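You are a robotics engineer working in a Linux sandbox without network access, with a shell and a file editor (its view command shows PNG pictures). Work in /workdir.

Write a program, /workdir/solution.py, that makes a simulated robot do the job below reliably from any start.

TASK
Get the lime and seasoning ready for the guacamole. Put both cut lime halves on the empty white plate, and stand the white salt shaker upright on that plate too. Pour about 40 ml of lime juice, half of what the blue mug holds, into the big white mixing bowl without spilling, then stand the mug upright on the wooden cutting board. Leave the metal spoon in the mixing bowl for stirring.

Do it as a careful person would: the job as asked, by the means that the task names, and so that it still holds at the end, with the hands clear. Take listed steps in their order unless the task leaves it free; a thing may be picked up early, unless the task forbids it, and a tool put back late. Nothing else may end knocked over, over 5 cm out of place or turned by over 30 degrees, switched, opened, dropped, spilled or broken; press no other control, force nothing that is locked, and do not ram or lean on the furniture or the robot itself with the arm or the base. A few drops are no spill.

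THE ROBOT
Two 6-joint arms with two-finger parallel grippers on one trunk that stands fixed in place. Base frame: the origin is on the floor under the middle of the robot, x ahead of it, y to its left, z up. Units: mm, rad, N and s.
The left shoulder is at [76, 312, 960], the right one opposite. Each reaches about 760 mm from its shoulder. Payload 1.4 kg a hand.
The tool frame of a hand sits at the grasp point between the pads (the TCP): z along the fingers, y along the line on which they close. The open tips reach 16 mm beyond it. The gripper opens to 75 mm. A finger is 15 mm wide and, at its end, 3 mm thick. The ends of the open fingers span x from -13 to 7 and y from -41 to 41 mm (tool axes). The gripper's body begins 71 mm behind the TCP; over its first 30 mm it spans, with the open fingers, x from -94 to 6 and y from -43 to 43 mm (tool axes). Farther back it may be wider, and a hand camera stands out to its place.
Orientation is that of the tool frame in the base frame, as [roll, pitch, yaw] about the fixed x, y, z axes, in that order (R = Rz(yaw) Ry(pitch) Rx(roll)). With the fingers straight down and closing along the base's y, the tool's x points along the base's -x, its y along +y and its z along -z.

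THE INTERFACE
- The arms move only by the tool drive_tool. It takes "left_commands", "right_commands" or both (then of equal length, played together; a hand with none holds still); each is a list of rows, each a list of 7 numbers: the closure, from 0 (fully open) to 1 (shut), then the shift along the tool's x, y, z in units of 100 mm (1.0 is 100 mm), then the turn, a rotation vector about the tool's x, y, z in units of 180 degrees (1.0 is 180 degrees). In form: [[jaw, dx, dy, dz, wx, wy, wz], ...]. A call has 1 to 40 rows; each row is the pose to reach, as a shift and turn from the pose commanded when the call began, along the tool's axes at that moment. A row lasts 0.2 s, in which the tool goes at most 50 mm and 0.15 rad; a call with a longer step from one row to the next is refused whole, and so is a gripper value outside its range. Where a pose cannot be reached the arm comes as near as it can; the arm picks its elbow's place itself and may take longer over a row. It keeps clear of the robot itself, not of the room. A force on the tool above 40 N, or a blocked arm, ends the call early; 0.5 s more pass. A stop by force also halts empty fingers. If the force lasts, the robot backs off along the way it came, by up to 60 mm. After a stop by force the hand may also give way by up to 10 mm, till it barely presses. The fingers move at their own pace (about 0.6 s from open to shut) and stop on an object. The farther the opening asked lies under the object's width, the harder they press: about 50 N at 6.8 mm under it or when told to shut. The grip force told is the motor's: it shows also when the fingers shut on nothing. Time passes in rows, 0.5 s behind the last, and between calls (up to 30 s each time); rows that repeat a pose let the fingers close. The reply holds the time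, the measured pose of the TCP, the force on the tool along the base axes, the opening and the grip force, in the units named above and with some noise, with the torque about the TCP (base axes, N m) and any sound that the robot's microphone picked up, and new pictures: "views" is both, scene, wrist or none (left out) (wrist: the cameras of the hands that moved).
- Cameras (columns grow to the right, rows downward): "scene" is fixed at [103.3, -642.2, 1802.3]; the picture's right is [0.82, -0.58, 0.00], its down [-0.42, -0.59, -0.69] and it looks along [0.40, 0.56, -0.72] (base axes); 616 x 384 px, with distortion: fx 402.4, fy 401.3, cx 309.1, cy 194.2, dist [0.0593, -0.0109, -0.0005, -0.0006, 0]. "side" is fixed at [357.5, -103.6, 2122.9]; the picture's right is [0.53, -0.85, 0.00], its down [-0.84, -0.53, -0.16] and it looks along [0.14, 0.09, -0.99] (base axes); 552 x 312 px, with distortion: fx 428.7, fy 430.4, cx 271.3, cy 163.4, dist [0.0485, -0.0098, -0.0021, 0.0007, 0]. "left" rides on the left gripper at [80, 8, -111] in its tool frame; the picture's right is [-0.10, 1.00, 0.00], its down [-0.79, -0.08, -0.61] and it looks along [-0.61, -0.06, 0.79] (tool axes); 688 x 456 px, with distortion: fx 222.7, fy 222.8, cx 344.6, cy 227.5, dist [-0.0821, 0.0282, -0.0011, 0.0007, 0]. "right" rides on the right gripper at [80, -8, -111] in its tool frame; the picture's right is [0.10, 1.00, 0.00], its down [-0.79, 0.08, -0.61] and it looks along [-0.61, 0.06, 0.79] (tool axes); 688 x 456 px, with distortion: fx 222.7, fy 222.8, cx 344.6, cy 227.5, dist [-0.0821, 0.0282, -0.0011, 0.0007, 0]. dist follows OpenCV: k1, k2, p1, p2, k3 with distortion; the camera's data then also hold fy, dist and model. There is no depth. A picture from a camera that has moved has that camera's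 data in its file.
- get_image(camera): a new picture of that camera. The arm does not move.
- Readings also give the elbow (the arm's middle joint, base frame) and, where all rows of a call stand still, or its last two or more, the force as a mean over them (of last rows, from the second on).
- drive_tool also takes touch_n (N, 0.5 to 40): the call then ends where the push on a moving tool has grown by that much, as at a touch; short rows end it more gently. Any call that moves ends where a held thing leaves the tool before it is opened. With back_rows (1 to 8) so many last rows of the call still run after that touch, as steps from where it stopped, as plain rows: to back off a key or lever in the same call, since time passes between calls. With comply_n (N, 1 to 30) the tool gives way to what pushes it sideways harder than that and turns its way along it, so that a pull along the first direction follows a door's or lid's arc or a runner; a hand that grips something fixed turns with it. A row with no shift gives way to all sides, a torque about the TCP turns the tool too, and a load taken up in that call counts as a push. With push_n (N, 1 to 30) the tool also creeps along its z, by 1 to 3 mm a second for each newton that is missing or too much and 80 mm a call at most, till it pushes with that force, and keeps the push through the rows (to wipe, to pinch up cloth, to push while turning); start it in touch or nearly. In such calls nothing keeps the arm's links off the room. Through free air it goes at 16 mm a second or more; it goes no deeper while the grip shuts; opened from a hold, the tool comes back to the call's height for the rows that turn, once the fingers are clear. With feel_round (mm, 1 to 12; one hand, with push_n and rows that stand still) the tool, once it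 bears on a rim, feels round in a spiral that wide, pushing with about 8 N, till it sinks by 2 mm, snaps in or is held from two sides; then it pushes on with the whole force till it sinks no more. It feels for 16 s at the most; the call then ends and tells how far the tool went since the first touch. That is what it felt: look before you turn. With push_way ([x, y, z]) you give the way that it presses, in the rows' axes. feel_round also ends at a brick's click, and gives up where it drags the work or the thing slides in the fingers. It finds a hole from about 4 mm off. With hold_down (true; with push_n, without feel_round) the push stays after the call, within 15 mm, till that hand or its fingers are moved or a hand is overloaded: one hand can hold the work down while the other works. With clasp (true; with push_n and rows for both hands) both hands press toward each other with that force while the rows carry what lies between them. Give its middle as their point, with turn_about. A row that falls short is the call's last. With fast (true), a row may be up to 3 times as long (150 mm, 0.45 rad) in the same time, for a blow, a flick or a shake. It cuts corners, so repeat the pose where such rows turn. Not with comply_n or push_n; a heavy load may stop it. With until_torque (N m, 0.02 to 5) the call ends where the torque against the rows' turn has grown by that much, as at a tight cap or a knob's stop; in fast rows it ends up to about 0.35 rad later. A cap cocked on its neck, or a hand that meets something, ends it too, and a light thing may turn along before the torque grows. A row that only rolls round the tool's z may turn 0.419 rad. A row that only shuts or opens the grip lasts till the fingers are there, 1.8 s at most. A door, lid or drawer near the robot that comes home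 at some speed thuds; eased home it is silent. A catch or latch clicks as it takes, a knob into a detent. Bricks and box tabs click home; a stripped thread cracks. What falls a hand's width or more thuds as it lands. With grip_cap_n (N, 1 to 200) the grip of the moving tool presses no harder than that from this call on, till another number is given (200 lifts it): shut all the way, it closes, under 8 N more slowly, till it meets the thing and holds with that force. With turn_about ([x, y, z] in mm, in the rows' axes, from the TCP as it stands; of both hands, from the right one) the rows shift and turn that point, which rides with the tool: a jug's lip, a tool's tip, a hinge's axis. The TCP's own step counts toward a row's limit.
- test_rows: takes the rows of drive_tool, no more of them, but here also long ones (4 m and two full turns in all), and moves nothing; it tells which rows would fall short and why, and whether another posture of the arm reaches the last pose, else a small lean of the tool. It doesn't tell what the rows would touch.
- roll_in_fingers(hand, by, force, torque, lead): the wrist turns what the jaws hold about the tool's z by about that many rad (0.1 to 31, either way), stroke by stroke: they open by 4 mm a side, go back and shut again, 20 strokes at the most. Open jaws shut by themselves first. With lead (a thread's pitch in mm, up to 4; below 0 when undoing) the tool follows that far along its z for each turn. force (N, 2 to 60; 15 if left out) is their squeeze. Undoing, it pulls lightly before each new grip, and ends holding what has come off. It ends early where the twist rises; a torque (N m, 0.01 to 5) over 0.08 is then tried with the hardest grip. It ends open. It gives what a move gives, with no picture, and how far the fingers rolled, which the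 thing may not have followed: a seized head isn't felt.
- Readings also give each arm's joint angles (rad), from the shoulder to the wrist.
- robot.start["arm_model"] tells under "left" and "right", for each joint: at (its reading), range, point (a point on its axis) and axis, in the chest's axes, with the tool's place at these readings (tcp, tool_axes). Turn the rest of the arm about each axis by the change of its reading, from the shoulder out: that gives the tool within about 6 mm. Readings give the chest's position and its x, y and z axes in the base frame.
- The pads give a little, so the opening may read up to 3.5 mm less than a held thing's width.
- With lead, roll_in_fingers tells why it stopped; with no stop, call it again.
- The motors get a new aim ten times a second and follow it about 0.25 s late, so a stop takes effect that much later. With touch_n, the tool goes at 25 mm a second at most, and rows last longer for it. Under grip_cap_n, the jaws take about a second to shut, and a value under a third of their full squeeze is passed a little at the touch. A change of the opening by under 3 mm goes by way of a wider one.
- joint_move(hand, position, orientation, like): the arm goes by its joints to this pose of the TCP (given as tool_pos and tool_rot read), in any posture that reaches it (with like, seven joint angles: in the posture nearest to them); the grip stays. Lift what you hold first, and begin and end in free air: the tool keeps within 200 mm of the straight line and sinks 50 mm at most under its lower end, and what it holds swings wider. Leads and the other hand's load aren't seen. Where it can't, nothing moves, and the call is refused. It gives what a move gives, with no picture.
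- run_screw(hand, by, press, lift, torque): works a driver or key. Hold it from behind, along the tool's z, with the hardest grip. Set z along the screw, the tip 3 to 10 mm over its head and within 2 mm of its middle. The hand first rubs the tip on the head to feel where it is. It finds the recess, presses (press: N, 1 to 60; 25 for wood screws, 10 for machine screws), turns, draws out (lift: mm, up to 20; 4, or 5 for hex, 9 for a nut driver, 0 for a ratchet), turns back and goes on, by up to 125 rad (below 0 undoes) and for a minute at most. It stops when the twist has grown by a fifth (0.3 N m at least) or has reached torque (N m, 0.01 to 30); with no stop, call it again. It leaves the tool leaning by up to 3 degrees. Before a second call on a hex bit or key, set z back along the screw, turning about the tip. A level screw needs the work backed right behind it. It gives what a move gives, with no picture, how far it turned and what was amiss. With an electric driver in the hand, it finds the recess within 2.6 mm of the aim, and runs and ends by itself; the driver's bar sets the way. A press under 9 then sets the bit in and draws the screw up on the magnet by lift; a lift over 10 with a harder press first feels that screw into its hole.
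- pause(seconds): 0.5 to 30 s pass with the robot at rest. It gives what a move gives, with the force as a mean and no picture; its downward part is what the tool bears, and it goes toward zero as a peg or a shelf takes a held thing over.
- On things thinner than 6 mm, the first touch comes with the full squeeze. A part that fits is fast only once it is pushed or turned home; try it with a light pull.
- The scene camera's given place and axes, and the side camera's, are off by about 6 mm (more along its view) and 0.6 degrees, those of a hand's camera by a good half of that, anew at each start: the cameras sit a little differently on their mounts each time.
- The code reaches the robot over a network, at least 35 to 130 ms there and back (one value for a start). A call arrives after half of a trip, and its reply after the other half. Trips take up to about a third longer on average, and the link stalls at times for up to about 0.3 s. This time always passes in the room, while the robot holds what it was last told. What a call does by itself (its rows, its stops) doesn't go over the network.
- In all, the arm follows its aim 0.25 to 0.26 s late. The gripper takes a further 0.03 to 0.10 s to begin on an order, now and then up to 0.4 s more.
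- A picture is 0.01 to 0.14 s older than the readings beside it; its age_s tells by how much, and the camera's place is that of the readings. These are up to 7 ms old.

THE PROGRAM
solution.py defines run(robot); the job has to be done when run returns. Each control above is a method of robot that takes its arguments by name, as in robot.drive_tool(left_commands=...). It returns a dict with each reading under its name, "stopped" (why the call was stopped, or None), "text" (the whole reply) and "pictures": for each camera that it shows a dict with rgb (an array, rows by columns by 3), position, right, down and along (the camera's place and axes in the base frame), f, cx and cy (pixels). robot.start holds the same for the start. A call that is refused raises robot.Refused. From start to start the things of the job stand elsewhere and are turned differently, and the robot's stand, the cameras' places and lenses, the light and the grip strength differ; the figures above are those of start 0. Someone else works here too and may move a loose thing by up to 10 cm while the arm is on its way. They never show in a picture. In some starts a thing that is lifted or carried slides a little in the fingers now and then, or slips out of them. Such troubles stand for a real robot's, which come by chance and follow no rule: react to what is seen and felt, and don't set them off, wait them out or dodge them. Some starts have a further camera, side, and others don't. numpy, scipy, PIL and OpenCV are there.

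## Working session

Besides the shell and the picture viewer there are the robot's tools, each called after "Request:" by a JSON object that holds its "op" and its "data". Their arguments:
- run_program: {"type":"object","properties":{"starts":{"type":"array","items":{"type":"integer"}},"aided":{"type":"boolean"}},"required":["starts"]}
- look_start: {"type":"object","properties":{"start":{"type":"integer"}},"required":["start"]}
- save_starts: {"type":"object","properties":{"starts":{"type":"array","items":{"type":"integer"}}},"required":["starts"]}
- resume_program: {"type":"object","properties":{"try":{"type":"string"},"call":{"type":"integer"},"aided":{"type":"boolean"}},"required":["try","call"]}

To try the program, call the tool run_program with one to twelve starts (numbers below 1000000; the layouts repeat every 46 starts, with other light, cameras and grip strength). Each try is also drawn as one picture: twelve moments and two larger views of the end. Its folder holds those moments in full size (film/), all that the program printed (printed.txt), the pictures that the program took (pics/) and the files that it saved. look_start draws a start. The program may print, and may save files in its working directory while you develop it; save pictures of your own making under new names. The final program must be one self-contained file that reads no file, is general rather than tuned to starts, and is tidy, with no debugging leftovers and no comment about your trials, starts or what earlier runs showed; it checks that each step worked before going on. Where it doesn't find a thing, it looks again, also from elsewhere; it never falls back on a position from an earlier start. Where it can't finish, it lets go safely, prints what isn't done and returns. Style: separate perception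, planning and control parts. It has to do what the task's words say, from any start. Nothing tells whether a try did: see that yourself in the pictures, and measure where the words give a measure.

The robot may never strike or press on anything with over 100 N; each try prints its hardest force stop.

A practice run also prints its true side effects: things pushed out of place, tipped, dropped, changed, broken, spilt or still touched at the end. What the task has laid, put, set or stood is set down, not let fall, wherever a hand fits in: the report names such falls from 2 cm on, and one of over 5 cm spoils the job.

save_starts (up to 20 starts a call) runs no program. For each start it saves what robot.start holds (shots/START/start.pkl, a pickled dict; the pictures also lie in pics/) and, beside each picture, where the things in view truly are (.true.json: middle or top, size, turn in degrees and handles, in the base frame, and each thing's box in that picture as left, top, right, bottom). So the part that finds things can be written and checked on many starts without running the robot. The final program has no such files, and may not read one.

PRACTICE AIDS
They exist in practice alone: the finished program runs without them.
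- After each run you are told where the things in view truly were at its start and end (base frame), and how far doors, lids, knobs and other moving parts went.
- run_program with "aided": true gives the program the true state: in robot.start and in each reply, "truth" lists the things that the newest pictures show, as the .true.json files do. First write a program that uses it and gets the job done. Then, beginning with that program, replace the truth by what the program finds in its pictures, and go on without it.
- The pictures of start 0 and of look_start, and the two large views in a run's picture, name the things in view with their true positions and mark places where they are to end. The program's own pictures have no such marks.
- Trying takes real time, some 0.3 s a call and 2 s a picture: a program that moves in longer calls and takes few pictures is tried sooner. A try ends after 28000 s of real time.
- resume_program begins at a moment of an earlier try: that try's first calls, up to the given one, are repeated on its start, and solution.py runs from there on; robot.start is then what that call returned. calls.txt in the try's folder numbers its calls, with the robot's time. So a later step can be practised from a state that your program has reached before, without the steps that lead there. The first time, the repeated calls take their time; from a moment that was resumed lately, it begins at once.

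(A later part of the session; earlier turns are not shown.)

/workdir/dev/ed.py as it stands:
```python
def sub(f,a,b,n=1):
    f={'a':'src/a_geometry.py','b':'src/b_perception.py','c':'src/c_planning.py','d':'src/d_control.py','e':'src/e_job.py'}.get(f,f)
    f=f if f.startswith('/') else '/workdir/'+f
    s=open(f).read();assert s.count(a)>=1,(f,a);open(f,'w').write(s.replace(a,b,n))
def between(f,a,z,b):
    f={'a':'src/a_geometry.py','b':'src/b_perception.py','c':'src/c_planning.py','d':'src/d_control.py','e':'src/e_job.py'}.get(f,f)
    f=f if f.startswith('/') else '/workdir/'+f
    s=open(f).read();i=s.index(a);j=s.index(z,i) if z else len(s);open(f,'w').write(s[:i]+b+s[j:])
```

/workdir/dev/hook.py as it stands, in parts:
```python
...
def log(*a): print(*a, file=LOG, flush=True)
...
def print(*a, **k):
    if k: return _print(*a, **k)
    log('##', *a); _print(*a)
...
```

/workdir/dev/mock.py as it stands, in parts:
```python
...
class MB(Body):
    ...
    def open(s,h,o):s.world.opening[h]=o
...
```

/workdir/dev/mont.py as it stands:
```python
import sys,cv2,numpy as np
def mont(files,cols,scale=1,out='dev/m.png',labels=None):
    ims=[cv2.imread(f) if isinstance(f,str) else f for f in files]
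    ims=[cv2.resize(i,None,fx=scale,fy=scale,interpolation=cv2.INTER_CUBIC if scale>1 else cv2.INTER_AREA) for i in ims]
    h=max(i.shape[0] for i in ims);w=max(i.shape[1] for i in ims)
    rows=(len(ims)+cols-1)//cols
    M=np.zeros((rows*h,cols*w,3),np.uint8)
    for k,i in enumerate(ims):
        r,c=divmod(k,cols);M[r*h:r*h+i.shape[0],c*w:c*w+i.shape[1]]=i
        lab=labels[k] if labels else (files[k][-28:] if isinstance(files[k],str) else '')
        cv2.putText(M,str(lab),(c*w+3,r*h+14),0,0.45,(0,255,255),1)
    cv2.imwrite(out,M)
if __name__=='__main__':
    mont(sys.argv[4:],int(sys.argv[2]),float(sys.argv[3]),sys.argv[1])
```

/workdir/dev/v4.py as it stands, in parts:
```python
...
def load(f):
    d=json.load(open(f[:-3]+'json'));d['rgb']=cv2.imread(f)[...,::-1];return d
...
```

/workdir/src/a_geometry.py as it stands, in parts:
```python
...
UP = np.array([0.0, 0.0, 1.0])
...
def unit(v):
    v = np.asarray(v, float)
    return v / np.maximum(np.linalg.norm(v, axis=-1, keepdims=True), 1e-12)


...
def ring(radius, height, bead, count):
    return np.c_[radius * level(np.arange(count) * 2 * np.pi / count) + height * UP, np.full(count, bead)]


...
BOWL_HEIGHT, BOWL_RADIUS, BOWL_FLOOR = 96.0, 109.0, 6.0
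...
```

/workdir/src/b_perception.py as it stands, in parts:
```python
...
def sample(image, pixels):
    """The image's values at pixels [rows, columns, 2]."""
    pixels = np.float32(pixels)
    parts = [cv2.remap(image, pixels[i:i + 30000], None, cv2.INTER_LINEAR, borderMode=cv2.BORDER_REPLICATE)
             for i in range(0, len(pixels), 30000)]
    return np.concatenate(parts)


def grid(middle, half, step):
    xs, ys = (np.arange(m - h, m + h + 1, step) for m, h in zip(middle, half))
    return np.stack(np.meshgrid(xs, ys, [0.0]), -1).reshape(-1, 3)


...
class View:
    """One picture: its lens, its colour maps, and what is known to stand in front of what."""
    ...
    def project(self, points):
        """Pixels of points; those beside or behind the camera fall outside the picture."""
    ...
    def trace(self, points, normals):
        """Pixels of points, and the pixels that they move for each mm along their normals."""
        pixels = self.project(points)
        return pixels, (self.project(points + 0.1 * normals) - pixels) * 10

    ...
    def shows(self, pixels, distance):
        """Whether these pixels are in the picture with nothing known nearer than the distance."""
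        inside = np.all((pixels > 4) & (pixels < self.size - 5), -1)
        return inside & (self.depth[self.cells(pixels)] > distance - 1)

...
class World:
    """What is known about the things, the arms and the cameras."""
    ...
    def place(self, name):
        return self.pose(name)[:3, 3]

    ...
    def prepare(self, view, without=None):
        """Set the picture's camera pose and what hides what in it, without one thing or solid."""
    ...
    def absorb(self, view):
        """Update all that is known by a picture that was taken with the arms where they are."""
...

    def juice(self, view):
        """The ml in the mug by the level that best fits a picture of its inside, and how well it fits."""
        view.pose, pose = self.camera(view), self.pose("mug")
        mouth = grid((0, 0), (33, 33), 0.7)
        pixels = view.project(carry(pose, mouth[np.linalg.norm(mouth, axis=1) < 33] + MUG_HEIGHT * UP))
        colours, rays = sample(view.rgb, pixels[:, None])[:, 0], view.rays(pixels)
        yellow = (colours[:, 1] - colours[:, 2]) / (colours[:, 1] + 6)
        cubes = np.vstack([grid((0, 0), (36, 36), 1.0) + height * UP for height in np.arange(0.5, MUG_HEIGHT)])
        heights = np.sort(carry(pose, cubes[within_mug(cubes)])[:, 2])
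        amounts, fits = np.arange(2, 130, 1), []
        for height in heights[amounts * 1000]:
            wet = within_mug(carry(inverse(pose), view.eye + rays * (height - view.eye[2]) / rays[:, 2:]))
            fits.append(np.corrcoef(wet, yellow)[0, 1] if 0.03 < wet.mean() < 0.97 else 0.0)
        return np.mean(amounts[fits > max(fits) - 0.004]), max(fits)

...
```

```bash
cd /workdir && export OMP_NUM_THREADS=1 OPENBLAS_NUM_THREADS=1; (python dev/mock.py "range(0,23)" > /tmp/m1.txt 2>&1 &) ; python dev/mock.py "range(23,46)" > /tmp/m2.txt 2>&1; sleep 20; cat /tmp/m1.txt /tmp/m2.txt | cut -c1-330
```

```text
0 16s fir 0.5 r p46 h1 > r p46 h14 | sec 1.3 r p46 h3 > r p46 h-7 | sal 0.4 r p71 h-1 > r p71 h-12 | mug* 0.5 r p40 h-29 > r p40 h24 | mug 0.3 l p68 h-16 > l p68 h1 | spo* 1.3 l p40 h10 > l p44 h-80 s-0 roll-87 | spo 0.9 r p37 h36 > r p65 h114 s50 roll-101
1 11s fir 0.5 r p46 h-2 > r p46 h2 | sec 1.0 r p46 h1 > r p46 h-26 | sal 0.5 r p71 h4 > r p71 h-16 | mug* 1.5 l p55 h-59 > l p55 h41 | mug 0.4 l p55 h-50 > l p55 h4 | spo 0.8 l p44 h-58 > l p51 h114 s50 roll102
2 6s fir 0.5 r p46 h1 > r p46 h13 | sec 1.3 r p46 h3 > r p46 h-8 | sal 0.6 r p71 h-1 > r p71 h-13 | mug 0.8 l p62 h-65 > l p62 h1 | spo 0.8 l p37 h18 > l p65 h114 s50 roll101
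3 11s fir 0.5 r p46 h1 > r p46 h0 | sec 1.4 r p50 h3 > r p50 h-4 | sal 1.0 r p76 h3 > r p76 h6 | mug 0.5 l p62 h-40 > l p62 h1 | spo* 1.3 l p40 h13 > l p44 h-80 s-0 roll-87 | spo 0.9 r p37 h36 > r p65 h114 s50 roll-101
4 13s fir* 0.6 l p46 h0 > l p46 h0 | fir 0.5 r p46 h0 > r p46 h-11 | sec* 1.8 l p53 h-1 > l p53 h0 | sec 1.3 r p50 h0 > r p50 h-7 | !!the salt is out of reach @<lambda>/put_on_plate/fetch/plan_move | mug* 0.7 l p40 h43 > l p40 h-25 | mug 0.5 l p62 h53 > l p62 h-1 | spo 0.8 l p44 h-26 > l p51 h-114 s50 roll-102
5 7s fir 0.5 r p46 h1 > r p46 h11 | sec 1.5 r p50 h3 > r p50 h-0 | sal 0.3 r p65 h1 > r p65 h13 | mug 0.4 r p62 h-33 > r p62 h-0 | spo 0.9 l p37 h-38 > l p65 h114 s50 roll101
6 7s fir 0.5 r p46 h1 > r p46 h11 | sec 1.5 r p50 h3 > r p50 h-0 | sal 0.2 r p58 h-1 > r p58 h13 | mug 0.3 l p68 h-5 > l p68 h1 | spo 0.8 l p37 h5 > l p65 h114 s50 roll101
7 16s fir 0.5 r p46 h1 > r p46 h13 | sec 1.4 r p50 h3 > r p50 h1 | sal 1.2 r p76 h12 > r p76 h14 | mug* 0.5 r p40 h16 > r p40 h-28 | mug 0.4 r p62 h24 > r p62 h-0 | spo* 1.2 l p33 h-7 > l p38 h-66 s-0 roll-70 | spo 0.8 r p37 h46 > r p65 h-114 s50 roll101
8 17s fir 0.5 r p46 h1 > r p46 h1 | sec 0.9 r p41 h3 > r p41 h15 | sal 1.3 r p76 h0 > r p76 h-3 | mug 0.4 r p62 h-38 > r p62 h-0 | spo* 1.2 l p46 h-10 > l p46 h-60 s-0 roll-62 | spo 1.0 r p44 h55 > r p65 h112 s49 roll-98
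9 12s fir 0.5 r p46 h-4 > r p46 h14 | sec 1.0 r p46 h-2 > r p46 h-15 | sal 0.3 r p65 h8 > r p65 h-5 | mug* 0.9 l p40 h46 > l p40 h-38 | mug 0.6 r p62 h55 > r p62 h2 | spo 0.7 l p44 h18 > l p51 h114 s50 roll102
10 8s fir 0.5 r p46 h-4 > r p46 h9 | sec 1.0 r p46 h-2 > r p46 h-27 | sal 0.4 r p71 h-2 > r p71 h-10 | mug 0.4 l p62 h36 > l p62 h-3 | spo 0.7 l p44 h14 > l p51 h-114 s50 roll-102
11 23s fir 0.5 r p46 h-3 > r p46 h10 | sec 1.7 r p50 h-0 > r p50 h-2 | sal* 3.4 r p80 h-3 > r p80 h-0 | sal 0.3 r p65 h-0 > r p65 h12 | mug* 1.0 l p40 h6 > l p40 h-36 | mug 0.9 r p68 h33 > r p68 h3 | spo* 2.1 l p51 h9 > l p54 h-70 s-0 roll-77 | spo 1.3 r p44 h42 > r p65 h123 s51 roll-108
12 6s fir 0.5 r p46 h1 > r p46 h16 | sec 1.0 r p46 h3 > r p46 h-14 | sal 0.6 r p71 h3 > r p71 h-11 | mug 0.6 l p62 h-47 > l p62 h1 | spo 0.9 l p37 h17 > l p65 h-114 s50 roll-101
13 13s fir 0.5 r p46 h1 > r p46 h11 | sec 1.5 r p50 h3 > r p50 h-0 | sal 0.3 r p65 h3 > r p65 h13 | mug 0.6 l p62 h-51 > l p62 h1 | spo* 1.3 l p40 h24 > l p44 h-80 s-0 roll-87 | spo 0.9 r p37 h36 > r p65 h114 s50 roll-101
14 16s fir 0.5 r p46 h1 > r p46 h3 | sec 0.9 r p41 h3 > r p41 h16 | sal 0.4 r p58 h-3 > r p58 h-2 | mug* 0.6 r p40 h-22 > r p40 h25 | mug 0.5 l p62 h-25 > l p62 h1 | spo* 1.4 l p46 h17 > l p46 h-63 s-0 roll-65 | spo 1.0 r p37 h51 > r p65 h114 s50 roll-101
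15 23s fir 0.6 r p46 h-10 > r p46 h-15 | sec* 0.8 l p41 h2 > l p41 h-1 | sec 0.8 r p41 h2 > r p41 h22 | sal 1.7 r p76 h12 > r p76 h12 | mug* 0.5 l p40 h38 > l p40 h-35 | mug 0.3 l p48 h17 > l p48 h-3 | spo 0.6 l p37 h-18 > l p86 h-12 s48 roll-10
16 8s fir 0.5 r p46 h1 > r p46 h1 | sec 1.4 r p50 h3 > r p50 h-4 | sal 0.3 r p65 h12 > r p65 h-9 | mug 0.5 r p62 h37 > r p62 h-0 | spo 0.8 l p37 h15 > l p65 h-114 s50 roll-101
17 12s fir 0.5 r p46 h1 > r p46 h14 | sec 1.0 r p46 h3 > r p46 h-16 | sal 0.3 r p58 h-3 > r p58 h-5 | mug 0.5 r p55 h55 > r p55 h-0 | spo* 1.3 l p46 h18 > l p46 h-60 s-0 roll-62 | spo 1.0 r p44 h55 > r p65 h112 s49 roll-98
18 14s fir 0.6 l p50 h24 > l p50 h12 | sec* 1.0 l p35 h7 > l p35 h3 | sec 1.0 r p50 h1 > r p50 h34 | sal 0.3 l p65 h1 > l p65 h8 | mug* 0.6 l p40 h-45 > l p40 h40 | mug 0.3 l p40 h-28 > l p40 h2 | spo 1.0 l p37 h57 > l p86 h-25 s49 roll-20
19 13s fir 0.5 r p46 h1 > r p46 h14 | sec 1.0 r p46 h3 > r p46 h-23 | sal 0.2 r p58 h3 > r p58 h-5 | mug* 0.7 l p40 h9 > l p40 h-14 | mug 0.5 r p55 h41 > r p55 h-0 | spo* 1.2 l p46 h28 > l p46 h-60 s-0 roll-62 | spo 1.0 r p44 h55 > r p65 h112 s49 roll-98
20 10s fir 0.6 r p46 h-0 > r p46 h3 | sec 1.7 r p50 h1 > r p50 h-1 | sal 0.4 r p71 h2 > r p71 h12 | mug* 0.6 l p55 h-30 > l p55 h36 | mug 0.4 r p68 h-30 > r p68 h-2 | spo* 1.8 l p51 h22 > l p51 h-78 s-0 roll-87 | spo 1.1 r p44 h51 > r p58 h-118 s47 roll104
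21 9s fir 0.5 r p46 h1 > r p46 h14 | sec 1.5 r p50 h3 > r p50 h2 | sal 1.7 r p76 h11 > r p76 h-8 | mug 0.5 r p55 h49 > r p55 h-0 | spo 0.8 l p37 h16 > l p65 h114 s50 roll101
22 9s fir 0.6 l p50 h9 > l p50 h-1 | sec* 0.8 l p41 h-0 > l p41 h3 | sec 0.8 r p46 h1 > r p46 h44 | sal 0.4 l p71 h-3 > l p71 h-3 | mug 0.4 l p40 h-58 > l p40 h2 | spo 0.7 l p44 h-28 > l p51 h-97 s50 roll-80
23 7s fir 0.5 r p46 h-9 > r p46 h-1 | sec 0.9 r p41 h2 > r p41 h34 | sal 0.2 r p58 h-2 > r p58 h9 | mug 0.4 l p40 h-47 > l p40 h4 | spo 0.6 l p44 h-2 > l p51 h97 s50 roll81
24 13s fir 0.5 r p46 h-2 > r p46 h2 | sec 1.1 r p46 h1 > r p46 h-26 | sal 1.3 r p76 h4 > r p76 h-16 | mug* 0.5 l p40 h-41 > l p40 h30 | mug 0.3 l p62 h-13 > l p62 h4 | spo 0.7 l p44 h-16 > l p51 h-114 s50 roll-102
25 14s fir 0.5 r p46 h1 > r p46 h15 | sec 1.0 r p46 h3 > r p46 h-14 | sal 0.5 r p71 h-1 > r p71 h-11 | mug* 1.5 r p55 h57 > r p55 h-50 | mug 0.5 r p62 h49 > r p62 h-0 | spo* 1.2 l p33 h34 > l p38 h-66 s-0 roll-70 | spo 0.8 r p37 h46 > r p65 h-114 s50 roll101
26 13s fir 0.5 l p46 h-3 > l p46 h-10 | sec 1.1 l p46 h-2 > l p46 h19 | sal 0.3 l p50 h2 > l p50 h24 | mug 0.8 l p40 h70 > l p40 h-3 | spo* 0.7 l p46 h-50 > l p46 h-2 s-0 roll-1 | spo 0.6 l p37 h-1 > l p86 h13 s49 roll1
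27 11s fir 0.6 l p50 h12 > l p50 h4 | sec* 0.7 l p46 h3 > l p46 h-2 | sec 0.7 r p41 h1 > r p41 h-1 | sal 0.4 l p71 h9 > l p71 h13 | mug* 0.4 l p40 h29 > l p40 h-30 | mug 0.3 l p48 h13 > l p48 h-3 | spo 0.7 l p44 h-19 > l p51 h-97 s50 roll-82
28 15s fir 0.5 r p46 h1 > r p46 h0 | sec 1.2 r p46 h3 > r p46 h13 | sal 0.7 r p71 h26 > r p71 h26 | mug* 0.5 r p40 h29 > r p40 h-30 | mug 0.4 r p62 h21 > r p62 h-0 | spo* 1.2 l p33 h20 > l p38 h-66 s-0 roll-70 | spo 0.8 r p37 h46 > r p65 h-114 s50 roll101
29 11s fir 0.5 r p46 h1 > r p46 h15 | sec 1.1 r p46 h3 > r p46 h-13 | sal 0.6 r p71 h32 > r p71 h-11 | mug 0.5 r p55 h43 > r p55 h-0 | spo* 1.2 l p46 h-9 > l p46 h-60 s-0 roll-62 | spo 1.0 r p44 h55 > r p65 h112 s49 roll-98
30 15s fir 0.5 r p46 h1 > r p46 h16 | sec 0.8 r p41 h3 > r p41 h-35 | sal 1.0 r p76 h-2 > r p76 h-11 | mug* 0.7 l p40 h24 > l p40 h-43 | mug 0.5 r p55 h48 > r p55 h-0 | spo* 1.2 l p46 h28 > l p46 h-60 s-0 roll-62 | spo 1.0 r p44 h55 > r p65 h112 s49 roll-98
31 8s fir 0.5 r p46 h1 > r p46 h12 | sec 1.4 r p50 h3 > r p50 h-0 | sal 0.2 r p58 h-3 > r p58 h5 | mug 0.6 l p62 h-57 > l p62 h1 | spo 0.8 l p37 h-1 > l p65 h-114 s50 roll-101
32 17s fir 0.5 r p46 h-3 > r p46 h8 | sec 2.1 r p53 h-23 > r p53 h-3 | sal 0.3 r p58 h-1 > r p58 h10 | mug* 0.7 r p62 h43 > r p62 h-29 | mug 0.5 l p68 h31 > l p68 h2 | spo* 3.0 l p46 h-4 > l p49 h-70 s-0 roll-76 | spo 2.0 r p37 h33 > r p72 h122 s48 roll-104
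33 26s fir 0.5 r p46 h1 > r p46 h16 | sec 1.1 r p46 h3 > r p46 h-13 | sal* 3.0 r p80 h5 > r p80 h2 | sal 0.2 r p58 h2 > r p58 h-3 | mug* 0.5 r p40 h15 > r p40 h-30 | mug 0.4 r p62 h21 > r p62 h-0 | spo* 1.2 l p33 h32 > l p38 h-66 s-0 roll-70 | spo 0.8 r p37 h46 > r p65 h-114 s50 roll101
34 7s fir 0.5 r p46 h-2 > r p46 h2 | sec 1.4 r p50 h1 > r p50 h4 | sal 0.3 r p65 h-1 > r p65 h-16 | mug 0.4 l p55 h-41 > l p55 h4 | spo 0.7 l p44 h4 > l p51 h-114 s50 roll-102
35 7s fir 1.1 r p53 h-11 > r p53 h0 | sec* 1.1 l p46 h26 > l p46 h-2 | sec 1.1 r p46 h1 > r p46 h-20 | sal 0.5 l p71 h16 > l p71 h8 | mug 0.3 l p55 h8 > l p55 h-3 | spo 1.0 l p44 h-65 > l p51 h106 s48 roll91
36 10s fir 0.5 l p46 h1 > l p46 h4 | sec* 0.7 l p41 h-0 > l p41 h3 | sec 0.7 r p41 h1 > r p41 h-8 | sal 0.5 l p71 h11 > l p71 h13 | mug 0.3 l p48 h4 > l p48 h2 | spo 0.7 l p44 h-28 > l p51 h-97 s50 roll-80
37 7s fir 0.5 r p46 h-3 > r p46 h-9 | sec 1.6 r p50 h0 > r p50 h-5 | sal 1.1 r p76 h3 > r p76 h-18 | mug 0.3 l p55 h-6 > l p55 h4 | spo 0.7 l p44 h9 > l p51 h115 s50 roll101
38 20s fir 0.5 r p46 h1 > r p46 h11 | sec 1.5 r p50 h3 > r p50 h-0 | sal 2.2 r p76 h12 > r p76 h28 | mug 0.3 r p62 h-18 > r p62 h-0 | spo* 1.2 l p46 h14 > l p46 h-60 s-0 roll-62 | spo 1.0 r p44 h55 > r p65 h112 s49 roll-98
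39 11s fir 0.5 r p46 h-2 > r p46 h3 | sec* 1.8 r p53 h-44 > r p53 h0 | sec 0.9 r p41 h0 > r p41 h-25 | sal 0.2 r p50 h0 > r p50 h0 | mug 0.4 r p68 h2 > r p68 h4 | spo 0.7 l p44 h-0 > l p51 h-114 s50 roll-102
40 10s fir 0.6 r p46 h-9 > r p46 h-10 | sec 0.8 r p41 h3 > r p41 h40 | sal 0.3 r p58 h12 > r p58 h9 | mug 0.8 l p40 h-70 > l p40 h3 | spo 0.6 l p37 h-28 > l p37 h-88 s39 roll-78
41 11s fir 0.5 r p46 h-2 > r p46 h6 | sec 1.0 r p46 h1 > r p46 h-30 | sal 0.3 r p65 h0 > r p65 h-13 | mug* 0.5 l p40 h27 > l p40 h-22 | mug 0.4 r p68 h9 > r p68 h4 | spo 0.7 l p44 h-4 > l p51 h114 s50 roll102
42 10s fir 0.5 r p46 h1 > r p46 h16 | sec 1.4 r p50 h3 > r p50 h4 | sal 0.7 r p71 h26 > r p71 h2 | mug* 0.7 l p40 h-38 > l p40 h26 | mug 0.5 l p68 h-42 > l p68 h1 | spo 0.8 l p37 h6 > l p65 h-114 s50 roll-101
43 16s fir 0.6 r p46 h-10 > r p46 h-13 | sec 1.2 r p50 h2 > r p50 h53 | sal 0.9 l p71 h20 > l p71 h11 | mug* 0.5 l p40 h34 > l p40 h-35 | mug 0.3 l p48 h17 > l p48 h-3 | spo* 0.6 l p40 h-1 > l p40 h-0 s-0 roll-0 | spo 0.6 l p37 h-0 > l p86 h-12 s48 roll-10
44 13s fir 0.5 r p46 h-4 > r p46 h11 | sec 1.4 r p50 h-2 > r p50 h6 | sal 0.3 r p65 h1 > r p65 h-7 | mug 0.6 r p62 h51 > r p62 h2 | spo* 1.4 l p40 h9 > l p44 h-72 s-0 roll-78 | spo 1.0 r p44 h43 > r p58 h-118 s47 roll104
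45 12s fir 0.5 r p46 h-4 > r p46 h13 | sec 1.0 r p46 h-2 > r p46 h-24 | sal 0.4 r p71 h3 > r p71 h-6 | mug 0.3 l p62 h-14 > l p62 h-3 | spo* 1.5 l p46 h18 > l p49 h-72 s-0 roll-81 | spo 1.0 r p44 h43 > r p58 h118 s47 roll-104
```

```bash
cd /workdir && cat dev/v4.py | head -50; grep -n "POUR\|WAIT\|SET_DOWN\|see .* \(scene\|side\)" runs/012_start6/log.txt | cut -c1-60 | sed -n '8,30p'; ls runs/012_start6/pics | head -5; ls runs/012_start6/film
```

```text
exec(open('/workdir/dev/lib.py').read())
def rays(v,px):
    n=cv2.undistortPoints(np.float64(px).reshape(-1,1,2),np.array([[v.focal[0],0,v.centre[0]],[0,v.focal[1],v.centre[1]],[0,0,1]]),v.distortion)[:,0]
    return np.c_[n,np.ones(len(n))]@v.pose[:3,:3].T
FL=5.;R0,R1=34.,35.5
def rin(z):return R0+(R1-R0)*z/95
G=np.array([(x,y,z) for x in np.arange(-36,36.1,1.5) for y in np.arange(-36,36.1,1.5) for z in np.arange(FL+.5,95,1)]);G=G[np.hypot(G[:,0],G[:,1])<rin(G[:,2])]
def rimfit(v,pose):
    L=np.log(v.rgb+6);b=np.float32(L.sum(2)/3);best=None
    P=lambda r:v.project(carry(pose,ring(r,95.3,0,60)[:,:3]))
    a,c,e=P(37.2),P(33.7),P(40.7);S=np.array([(x,y) for x in np.arange(-4,4.1,.2) for y in np.arange(-4,4.1,.2)])[:,None]
    m=np.minimum(sample(b,a+S)-sample(b,c+S),sample(b,a+S)-sample(b,e+S)).clip(-.1,.3).mean(1)
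    return S[m.argmax(),0],m.max()
def measure(v,pose):
    s,m=rimfit(v,pose)
    rim=v.project(carry(pose,ring(33,95,0,40)[:,:3]))+s;k=3;lo=rim.min(0);px=lo+np.stack(np.meshgrid(np.arange(0,np.ptp(rim[:,0]),1/k),np.arange(0,np.ptp(rim[:,1]),1/k)),-1)
    M=np.zeros(px.shape[:2],np.uint8);cv2.fillPoly(M,[np.int32(np.rint((rim-lo)*k))],1);c=sample(v.rgb,px)[M>0];px=px[M>0]
    d=rays(v,px-s);g=(c[:,1]-c[:,2])/(c[:,1]+6);g=g-g.mean()
    H=np.sort(carry(pose,G)[:,2]);vols=np.arange(2,130,1.);lev=H[(vols*1000/2.25).astype(int)];sc=[]
    for l in lev:
        p=carry(inverse(pose),v.eye+d*((l-v.eye[2])/d[:,2])[:,None]);ins=(np.hypot(p[:,0],p[:,1])<rin(p[:,2]))&(p[:,2]>FL)&(p[:,2]<95);f=ins.mean()
        sc.append((g*ins).mean()/np.sqrt(f*(1-f)+1e-6)/g.std())
    k=np.argmax(sc);return vols[k],sc[k],lev[k],s
def show(v,pose,r,K=5):
    im=cv2.resize(np.uint8(np.clip(v.rgb[...,::-1]*1.3,0,255)),None,fx=K,fy=K,interpolation=cv2.INTER_CUBIC)
    pts=np.vstack([ring(rin(z),z,0,90)[:,:3] for z in np.arange(FL,95,.5)]+[ring(q,FL,0,90)[:,:3] for q in range(33)]);P=carry(pose,pts);P=P[np.abs(P[:,2]-r[2])<.26*(tilt_of(pose)<.1)+.1]
    for a in v.project(P)+r[3]:cv2.circle(im,tuple(((a+.5)*K).astype(int)),1,(0,0,255),-1)
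    for a in v.project(carry(pose,np.vstack([ring(37.2,95.3,0,40),ring(R0,FL,0,40)])[:,:3]))+r[3]:cv2.circle(im,tuple(((a+.5)*K).astype(int)),1,(255,0,255),-1)
    c=(v.project(carry(pose,[[0,0,80]]))[0]*K).astype(int);return im[max(0,c[1]-130):c[1]+130,max(0,c[0]-140):c[0]+140]
def load(f):
    d=json.load(open(f[:-3]+'json'));d['rgb']=cv2.imread(f)[...,::-1];return d
if __name__=='__main__':
  ims=[];labs=[]
  def do(v,pose,n):
    r=measure(v,pose);print(n,f'tilt {tilt_of(pose)/DEG:.1f} vol {r[0]} corr {r[1]:.2f} lev {r[2]:.0f}',r[3]);ims.append(show(v,pose,r));labs.append(f'{n} {r[0]}')
  for n in [32,40,47,51,61,82]:
    D,name,raw=pickle.load(open(f'runs/007_start38/w{n:03d}.pkl','rb'));w=World();w.__dict__=D;v=View(name,raw);w.absorb(v);do(v,w.pose('mug'),n)
  T={63:([672.8,-65.4,1073.4],[-1.82,0.352,-1.497]),72:([672.3,-64.3,1079.1],[-1.791,0.305,-1.494]),78:([672.0,-63.9,1081.3],[-1.772,0.277,-1.49]),84:([672.3,-63.4,1083.6],[-1.753,0.246,-1.48]),90:([671.0,-61.4,1087.5],[-1.735,0.213,-1.478]),96:([670.5,-60.7,1092.8],[-1.707,0.185,-1.479]),99:([670.4,-60.6,1094.7],[-1.703,0.169,-1.477]),102:([670.7,-60.5,1097.4],[-1.685,0.161,-1.473])}
  for n,(p,r) in T.items():
    D,name,raw=pickle.load(open(f'runs/007_start38/w068.pkl','rb'));w=World();w.__dict__=D
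    w.note_arm('right',rpose({'r_tool_pos':p,'r_tool_rot':r},'r'),12.8);v=View('scene',load(f'runs/009_start38/pics/{n:03d}_scene.png'));w.absorb(v);do(v,w.pose('mug'),n)
  mont(ims,5,1,labels=labs)
73:  see 31 scene dtool [0. 0. 0.] [0. 0. 0.] boa:0.62/0.97 
87:SET_DOWN second lime cpu 32
92:  see 43 scene dtool [0. 0. 0.] [0. 0. 0.] boa:0.46/1.00 
111:  see 54 scene dtool [0. 0. 0.] [0. 0. 0.] boa:0.58/0.97
124:SET_DOWN salt cpu 40
129:  see 65 scene dtool [0. 0. 0.] [0. 0. 0.] boa:0.38/1.00
143:POUR cpu 43
152:  see 78 scene dtool [0. 0. 0.] [0. 0. 0.] boa:0.43/0.96
168:  see 88 scene dtool [0. 0. 0.] [0. 0. 0.] boa:0.38/0.96
174:  see 91 scene dtool [0. 0. 0.] [0. 0. 0.] boa:0.38/0.96
176:  see 92 side dtool [0. 0. 0.] [0. 0. 0.] boa:0.81/0.91 
181:   WAIT tilt 75.27 [{'centre': [677.0, -59.0, 1098.0], '
184:SET_DOWN mug cpu 52
189:  see 99 scene dtool [0. 0. 0.] [0. 0. 0.] boa:0.40/0.96
215:  see 113 scene dtool [0. 0. 0.] [0. 0. 0.] boa:0.46/0.9
229:  see 123 scene dtool [0. 0. 0.] [0. 0. 0.] boa:0.55/0.9
230:  see 124 side dtool [0. 0. 0.] [0. 0. 0.] boa:0.86/0.95
236:  see 126 scene dtool [0. 0. 0.] [0. 0. 0.] boa:0.55/0.9
237:  see 127 side dtool [0. 0. 0.] [0. 0. 0.] boa:0.90/0.94
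251:  see 135 scene dtool [0. 0. 0.] [0. 0. 0.] boa:0.46/0.9
265:  see 145 scene dtool [0. 0. 0.] [0. 0. 0.] boa:0.55/0.8
266:  see 146 side dtool [0. 0. 0.] [0. 0. 0.] boa:0.90/0.92
272:  see 148 scene dtool [0. 0. 0.] [0. 0. 0.] boa:0.55/0.8
000_left.json
000_left.png
000_right.json
000_right.png
000_scene.json
00_0s.png
01_40s.png
02_61s.png
03_96s.png
04_117s.png
05_162s.png
06_193s.png
07_238s.png
08_263s.png
09_319s.png
10_346s.png
11_369s.png
```

```bash
cd /workdir && rm -f dev/m.png; grep -n "see" runs/013_start15/log.txt | tail -7 | cut -c1-30; python dev/mont.py dev/m.png 3 0.68 runs/013_start15/v0{28,35,39,41,42,43}.jpg runs/013_start6/v04{0,1}.jpg runs/012_start6/v091.jpg
```

```text
67:  see 28 left dtool [0. 0. 
78:  see 35 left dtool [0. 0. 
84:  see 39 left dtool [-0.2  
90:  see 41 scene dtool [0. 0.
91:  see 42 side dtool [0. 0. 
92:  see 43 left dtool [ 0.6 -
93:  see 44 right dtool [ 0.2 
```

View /workdir/dev/m.png

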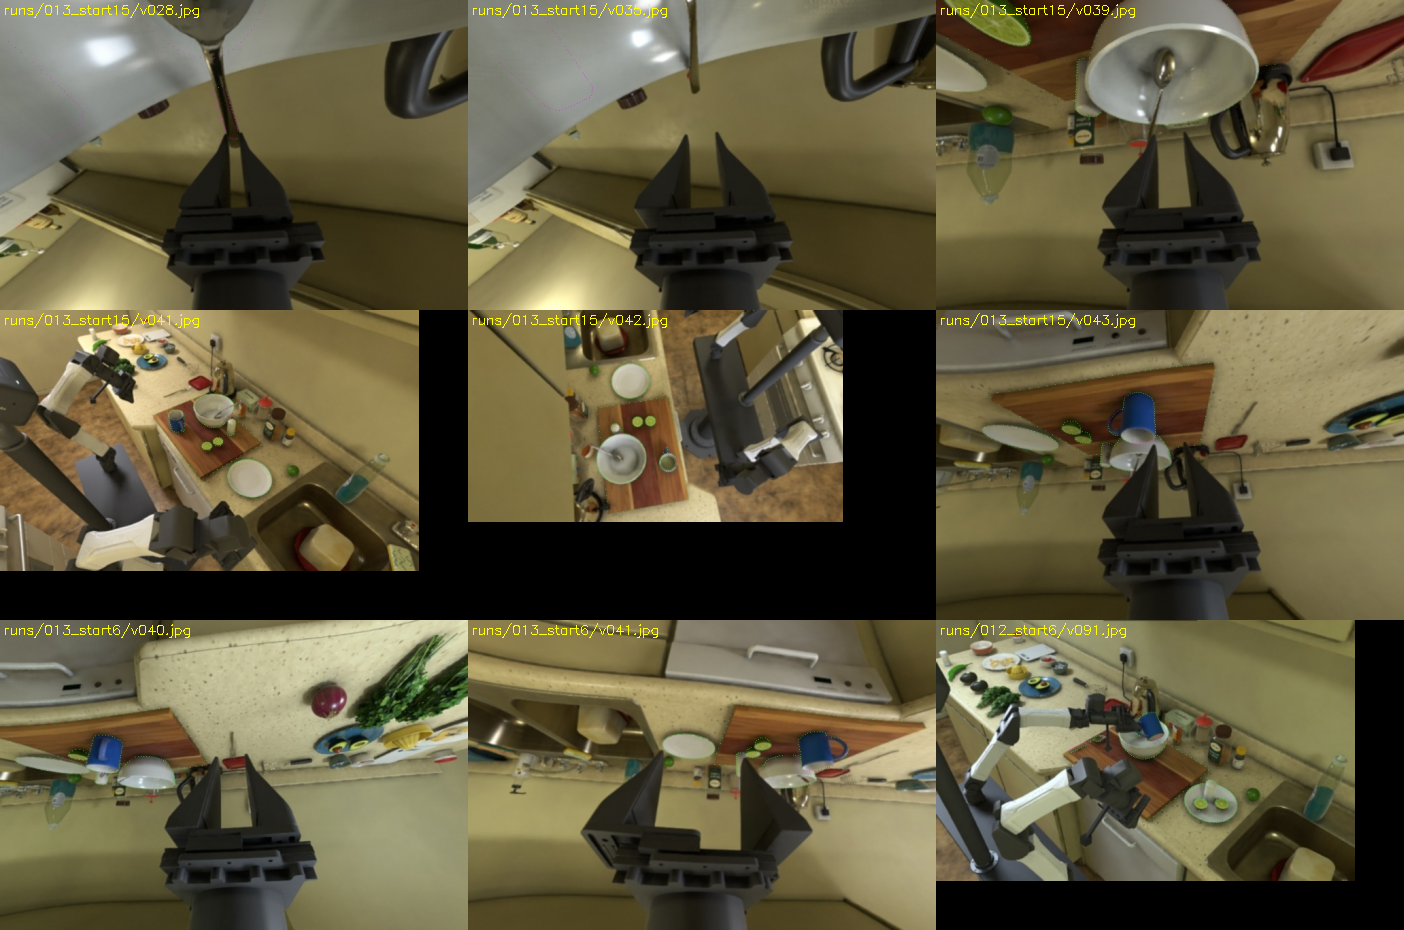

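```bash
cd /workdir && export OMP_NUM_THREADS=1 OPENBLAS_NUM_THREADS=1; cd dev && python - <<'E'
from ed import *
sub('b','''    def juice(self, view):''','''    def spoon_in_bowl(self, view):
        """How clearly a picture shows a thin, dark line from the bowl's floor up over its rim; 1 is the most."""
        self.prepare(view, without="bowl")
        rim = self.place("bowl") + BOWL_HEIGHT * UP
        feet = self.place("bowl") + grid((0, 0), (48, 48), 8)[:, None, None] + 14 * UP
        runs = rim + ring(BOWL_RADIUS - 2, 2, 0, 180)[:, None, :3] - feet
        points = (feet + np.linspace(0.3, 1.2, 14)[:, None] * runs).reshape(-1, 14, 3)
        sights = view.eye - points
        pixels, steps = view.trace(points, unit(np.cross(sights, points[:, -1:] - points[:, :1])))
        exits = points + sights * np.maximum(rim[2] - points[..., 2:], 0) / np.maximum(sights[..., 2:], 1)
        seen = (np.linalg.norm(exits - rim, axis=-1) < BOWL_RADIUS - 8) | (points[..., 2] > rim[2])
        seen &= view.shows(pixels, np.linalg.norm(sights, axis=-1))
        aside = unit(steps) * np.maximum(9 * np.linalg.norm(steps, axis=-1, keepdims=True), 3.5)
        left, middle, right = (sample(np.log(view.rgb.mean(2) + 6), pixels + k * aside) for k in (-1, 0, 1))
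        return np.max(np.mean(seen * np.clip((np.minimum(left, right) - middle) / 0.15, -0.5, 1), 1))

    def juice(self, view):''')
E
cd ..; cat > dev/s1.py <<'E'
exec(open('/workdir/dev/lib.py').read())
def ld(run,n):
    D,name,raw=pickle.load(open(f'runs/{run}/w{n:03d}.pkl','rb'));w=World();w.__dict__=D;v=View(name,raw);w.absorb(v);return w,v
if __name__=='__main__':
  for run in sys.argv[1:]:
    o=[]
    for f in sorted(glob.glob(f'runs/{run}/w*.pkl')):
        n=int(f[-7:-4]);w,v=ld(run,n)
        if 'bowl' in w.anchors:o.append(f"{n}{v.name[:2]}{'H' if w.holders.get('spoon') else ''} {w.spoon_in_bowl(v):.2f}")
    print(run,' '.join(o))
E
python dev/s1.py 013_start6 013_start15 012_start6
```

```text
013_start6 4sc 0.65 5si 0.19 6le 0.13 7ri 0.22 9le 0.15 12le 0.18 13sc 0.46 15le 0.21 20leH 0.11 22leH 0.53 23scH 0.24 27leH 0.32 33le 0.68 36ri 0.60 38sc 0.69 39si 0.40 40le 0.29 41ri 0.34
013_start15 4sc 0.43 5si 0.15 6le 0.20 7ri 0.27 9le 0.14 12le 0.17 13sc 0.42 15le 0.11 21leH 0.18 24leH 0.21 25scH 0.44 28leH 0.29 35le 0.29 39le 0.93 41sc 0.66 42si 0.48 43le 0.29 44ri 0.27
012_start6 4sc 0.45 5si 0.18 6le 0.14 7ri 0.18 10ri 0.00 11sc 0.14 13ri 0.04 17ri 0.18 19ri 0.01 20sc 0.46 22ri 0.00 27ri 0.01 30ri 0.20 31sc 0.17 33ri 0.05 40ri 0.26 42ri 0.00 43sc 0.45 45ri 0.00 50ri 0.00 53ri 0.28 54sc 0.21 58ri 0.25 62ri 0.20 64ri 0.00 65sc 0.49 68ri 0.01 73ri 0.00 77le 0.29 78sc 0.44 80le 0.29 85le 0.29 87le 0.34 88sc 0.21 90le 0.27 91sc 0.23 92si 0.12 98le 0.08 99sc 0.46 102le 0.03 107le 0.08 109le 0.12 112le 0.21 113sc 0.45 115le 0.07 123sc 0.46 124si 0.18 126sc 0.46 127si 0.19 128le 0.25 129ri 0.22 131le 0.08 134le 0.11 135sc 0.45 137le 0.04 145sc 0.46 146si 0.19 148sc 0.46 149si 0.19 150le 0.21 151ri 0.22 153le 0.16 154sc 0.47 155si 0.13 159le 0.17 160sc 0.48 161si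 0.14 164sc 0.49 165si 0.13 167sc 0.47 168si 0.20 169le 0.27 170ri 0.22 172le 0.13 173sc 0.47 174si 0.13 178le 0.15 179sc 0.46 180si 0.13 183sc 0.52 184si 0.12 186sc 0.47 187si 0.21 188le 0.19 189ri 0.25 191le 0.13 192sc 0.49 193si 0.14 197le 0.17 198sc 0.47 201le 0.10 202sc 0.48 203si 0.15
```

```bash
cd /workdir && export OMP_NUM_THREADS=1 OPENBLAS_NUM_THREADS=1; cd dev && python - <<'E'
from ed import *
between('b','''    def spoon_in_bowl(self, view):''','''    def juice(self, view):''','''    def spoon_in_bowl(self, view):
        """How clearly a picture shows a thin, dark line from the bowl's floor up to its rim; 1 is the most."""
        self.prepare(view, without="bowl")
        rim = self.place("bowl") + BOWL_HEIGHT * UP
        feet = self.place("bowl") + grid((0, 0), (42, 42), 7)[:, None, None] + 14 * UP
        runs = rim + ring(BOWL_RADIUS - 2, 2, 0, 180)[:, None, :3] - feet
        points = (feet + np.linspace(0.2, 1.2, 16)[:, None] * runs).reshape(-1, 16, 3)
        sights = view.eye - points
        pixels, steps = view.trace(points, unit(np.cross(sights, points[:, -1:] - points[:, :1])))
        in_mouth = points + sights * (rim[2] - points[..., 2:]) / np.maximum(sights[..., 2:], 1)
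        seen = np.linalg.norm(in_mouth - rim, axis=-1) < BOWL_RADIUS - 15
        seen &= view.shows(pixels, np.linalg.norm(sights, axis=-1))
        aside = unit(steps) * np.maximum(9 * np.linalg.norm(steps, axis=-1, keepdims=True), 3.0)
        left, middle, right = (sample(np.log(view.rgb.mean(2) + 6), pixels + k * aside) for k in (-1, 0, 1))
        return np.max(np.mean(seen * np.clip((np.minimum(left, right) - middle) / 0.15, -0.5, 1), 1))

''')
E
cd ..; cat dev/ed.py; grep -c "def juice" src/b*; python dev/s1.py 013_start6 013_start15 012_start38
```

```text
def sub(f,a,b,n=1):
    f={'a':'src/a_geometry.py','b':'src/b_perception.py','c':'src/c_planning.py','d':'src/d_control.py','e':'src/e_job.py'}.get(f,f)
    f=f if f.startswith('/') else '/workdir/'+f
    s=open(f).read();assert s.count(a)>=1,(f,a);open(f,'w').write(s.replace(a,b,n))
def between(f,a,z,b):
    f={'a':'src/a_geometry.py','b':'src/b_perception.py','c':'src/c_planning.py','d':'src/d_control.py','e':'src/e_job.py'}.get(f,f)
    f=f if f.startswith('/') else '/workdir/'+f
    s=open(f).read();i=s.index(a);j=s.index(z,i) if z else len(s);open(f,'w').write(s[:i]+b+s[j:])
1
013_start6 4sc 0.49 5si 0.04 6le 0.04 7ri 0.08 9le 0.05 12le 0.00 13sc 0.36 15le 0.00 20leH 0.00 22leH 0.09 23scH 0.18 27leH 0.06 33le 0.24 36ri 0.41 38sc 0.33 39si 0.24 40le 0.12 41ri 0.34
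013_start15 4sc 0.22 5si 0.08 6le 0.08 7ri 0.07 9le 0.10 12le 0.02 13sc 0.22 15le 0.00 21leH 0.06 24leH 0.11 25scH 0.22 28leH 0.00 35le 0.00 39le 0.66 41sc 0.56 42si 0.44 43le 0.19 44ri 0.07
012_start38 4sc 0.11 5si 0.06 6le 0.05 7ri 0.06 10ri 0.00 11sc 0.12 13ri 0.00 17ri 0.00 19ri 0.00 20sc 0.12 23ri 0.00 28ri 0.00 31ri 0.00 32sc 0.12 35ri 0.00 39ri 0.00 41ri 0.00 42sc 0.10 46ri 0.00 51ri 0.00 54ri 0.00 55sc 0.11 58ri 0.00 63ri 0.00 65ri 0.00 66sc 0.11 69ri 0.00 76ri 0.00 79ri 0.00 80sc 0.34 81si 0.05 84ri 0.00 89ri 0.06 91ri 0.34 92sc 0.20 94ri 0.34 95sc 0.21 96si 0.08 103ri 0.00 104sc 0.27 106ri 0.00 111ri 0.00 114le 0.05 117le 0.00 118sc 0.34 121le 0.00 131leH 0.00 132scH 0.27 140sc 0.27 141si 0.38 142le 0.25 143ri 0.08
```

```bash
cd /workdir && export OMP_NUM_THREADS=1 OPENBLAS_NUM_THREADS=1; cat > dev/s2.py <<'E'
__name__='x'
exec(open('/workdir/dev/s1.py').read())
ims=[];labs=[]
for run,n in eval(sys.argv[1]):
    w,v=ld(run,n);c=v.project(w.place('bowl')[None]+70*UP)[0];d=np.linalg.norm(w.place('bowl')-v.eye);r=125/d*v.focal[0]
    px=c+np.stack(np.meshgrid(np.linspace(-r,r,270),np.linspace(-r,r,270)),-1)
    ims.append(np.uint8(np.clip(sample(v.rgb,px)[...,::-1]*1.1,0,255)));labs.append(f'{run} {n} {w.spoon_in_bowl(v):.2f}')
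mont(ims,5,1,labels=labs)
E
rm -f dev/m.png; python dev/s2.py "[('013_start6',4),('013_start6',38),('013_start6',39),('013_start6',33),('013_start15',4),('013_start15',41),('012_start38',80),('012_start38',118),('012_start38',140),('012_start38',141)]"
```

```text
(no output)
```

View /workdir/dev/m.png

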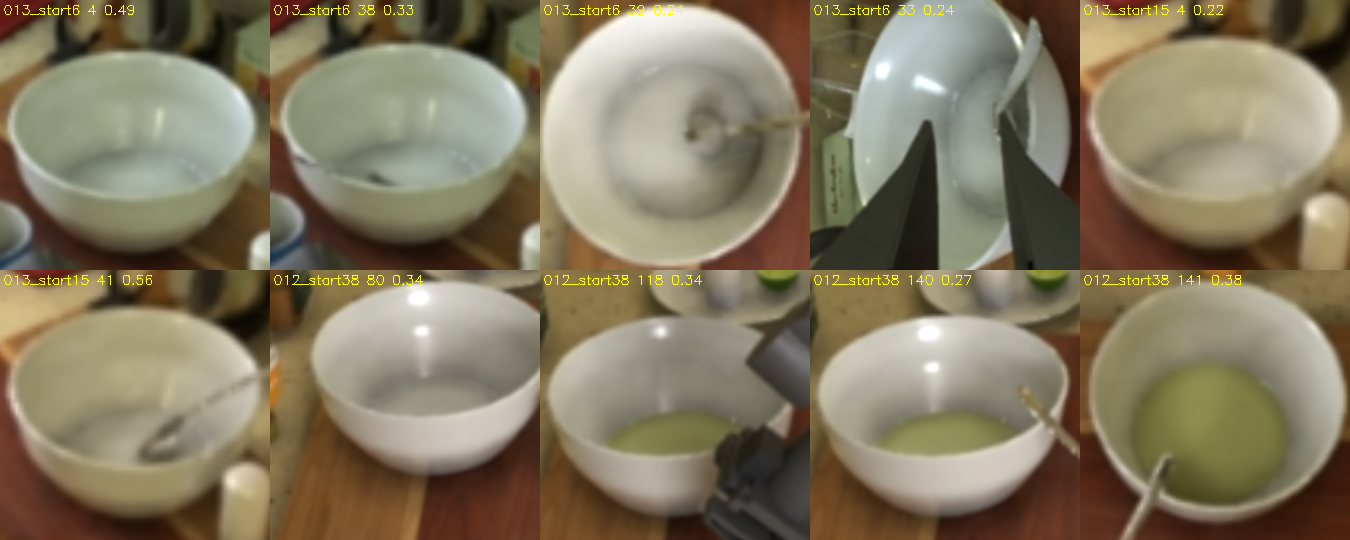

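```bash
cd /workdir && export OMP_NUM_THREADS=1 OPENBLAS_NUM_THREADS=1; cd dev && python - <<'E'
from ed import *
sub('b','''        left, middle, right = (sample(np.log(view.rgb.mean(2) + 6), pixels + k * aside) for k in (-1, 0, 1))
''','''        matt = cv2.morphologyEx(np.log(view.rgb.mean(2) + 6), cv2.MORPH_OPEN, np.ones((7, 7), np.uint8))
        left, middle, right = (sample(matt, pixels + k * aside) for k in (-1, 0, 1))
''')
E
cd ..; python dev/s1.py 013_start6 013_start15 012_start38; tail -12 runs/012_start38/log.txt | cut -c1-150
```

```text
013_start6 4sc 0.49 5si 0.06 6le 0.02 7ri 0.04 9le 0.05 12le 0.00 13sc 0.36 15le 0.00 20leH 0.00 22leH 0.09 23scH 0.13 27leH 0.06 33le 0.19 36ri 0.41 38sc 0.18 39si 0.17 40le 0.04 41ri 0.38
013_start15 4sc 0.12 5si 0.06 6le 0.06 7ri 0.06 9le 0.10 12le 0.00 13sc 0.12 15le 0.00 21leH 0.06 24leH 0.10 25scH 0.10 28leH 0.00 35le 0.00 39le 0.72 41sc 0.51 42si 0.39 43le 0.20 44ri 0.04
012_start38 4sc 0.10 5si 0.05 6le 0.05 7ri 0.03 10ri 0.00 11sc 0.12 13ri 0.00 17ri 0.00 19ri 0.00 20sc 0.12 23ri 0.00 28ri 0.00 31ri 0.00 32sc 0.12 35ri 0.00 39ri 0.00 41ri 0.00 42sc 0.10 46ri 0.00 51ri 0.00 54ri 0.00 55sc 0.11 58ri 0.00 63ri 0.00 65ri 0.00 66sc 0.11 69ri 0.00 76ri 0.00 79ri 0.00 80sc 0.29 81si 0.05 84ri 0.00 89ri 0.01 91ri 0.35 92sc 0.20 94ri 0.33 95sc 0.21 96si 0.07 103ri 0.00 104sc 0.27 106ri 0.00 111ri 0.00 114le 0.05 117le 0.00 118sc 0.33 121le 0.00 131leH 0.00 132scH 0.27 140sc 0.27 141si 0.39 142le 0.44 143ri 0.04
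  see 142 left dtool [-0.2 -0.6  0.1] [-0.1 -0.4 -0.2] boa:0.71/0.95 bow:1.00/0.85 mug:0.62/0.97 pla:0.31/0.70 sal:0.37/0.71
  see 143 right dtool [ 0.7 -0.8  0.3] [-0.2 -0.2  0. ] boa:0.76/0.96 bow:0.82/0.92 mug:0.66/0.74 pla:0.73/1.00 fir:0.89/1.00 sec:0.53/0.78 sal:0.35/1
  world board [621.6 -40.  914.8] yaw 1 tilt 0
  world bowl [689.2 -67.6 935.1] yaw 0 tilt 0
  world mug [ 524.9 -237.1  935. ] yaw -176 tilt 0
  world plate [ 666.9 -414.6  915.2] yaw 0 tilt 0
  world first lime [ 621.5 -415.4  920.8] yaw -15 tilt 0
  world second lime [ 688.3 -450.2  921. ] yaw -23 tilt 0
  world salt [ 680.3 -388.7  921.1] yaw -38 tilt 0
  arm left [-0.4  0.4  0.1 -0.8 -1.2  0.2 -4.6  0.3 -0.2  0.  -0.2  0.1] mount [-0.2 -0.3  5.4]
  arm right [-0.   0.5 -0.6  2.5 -0.8  1.5  5.2 -4.6 -3.6 -0.1 -0.4 -0. ] mount [-2.2  1.2 -7.3]
## All is done.
```

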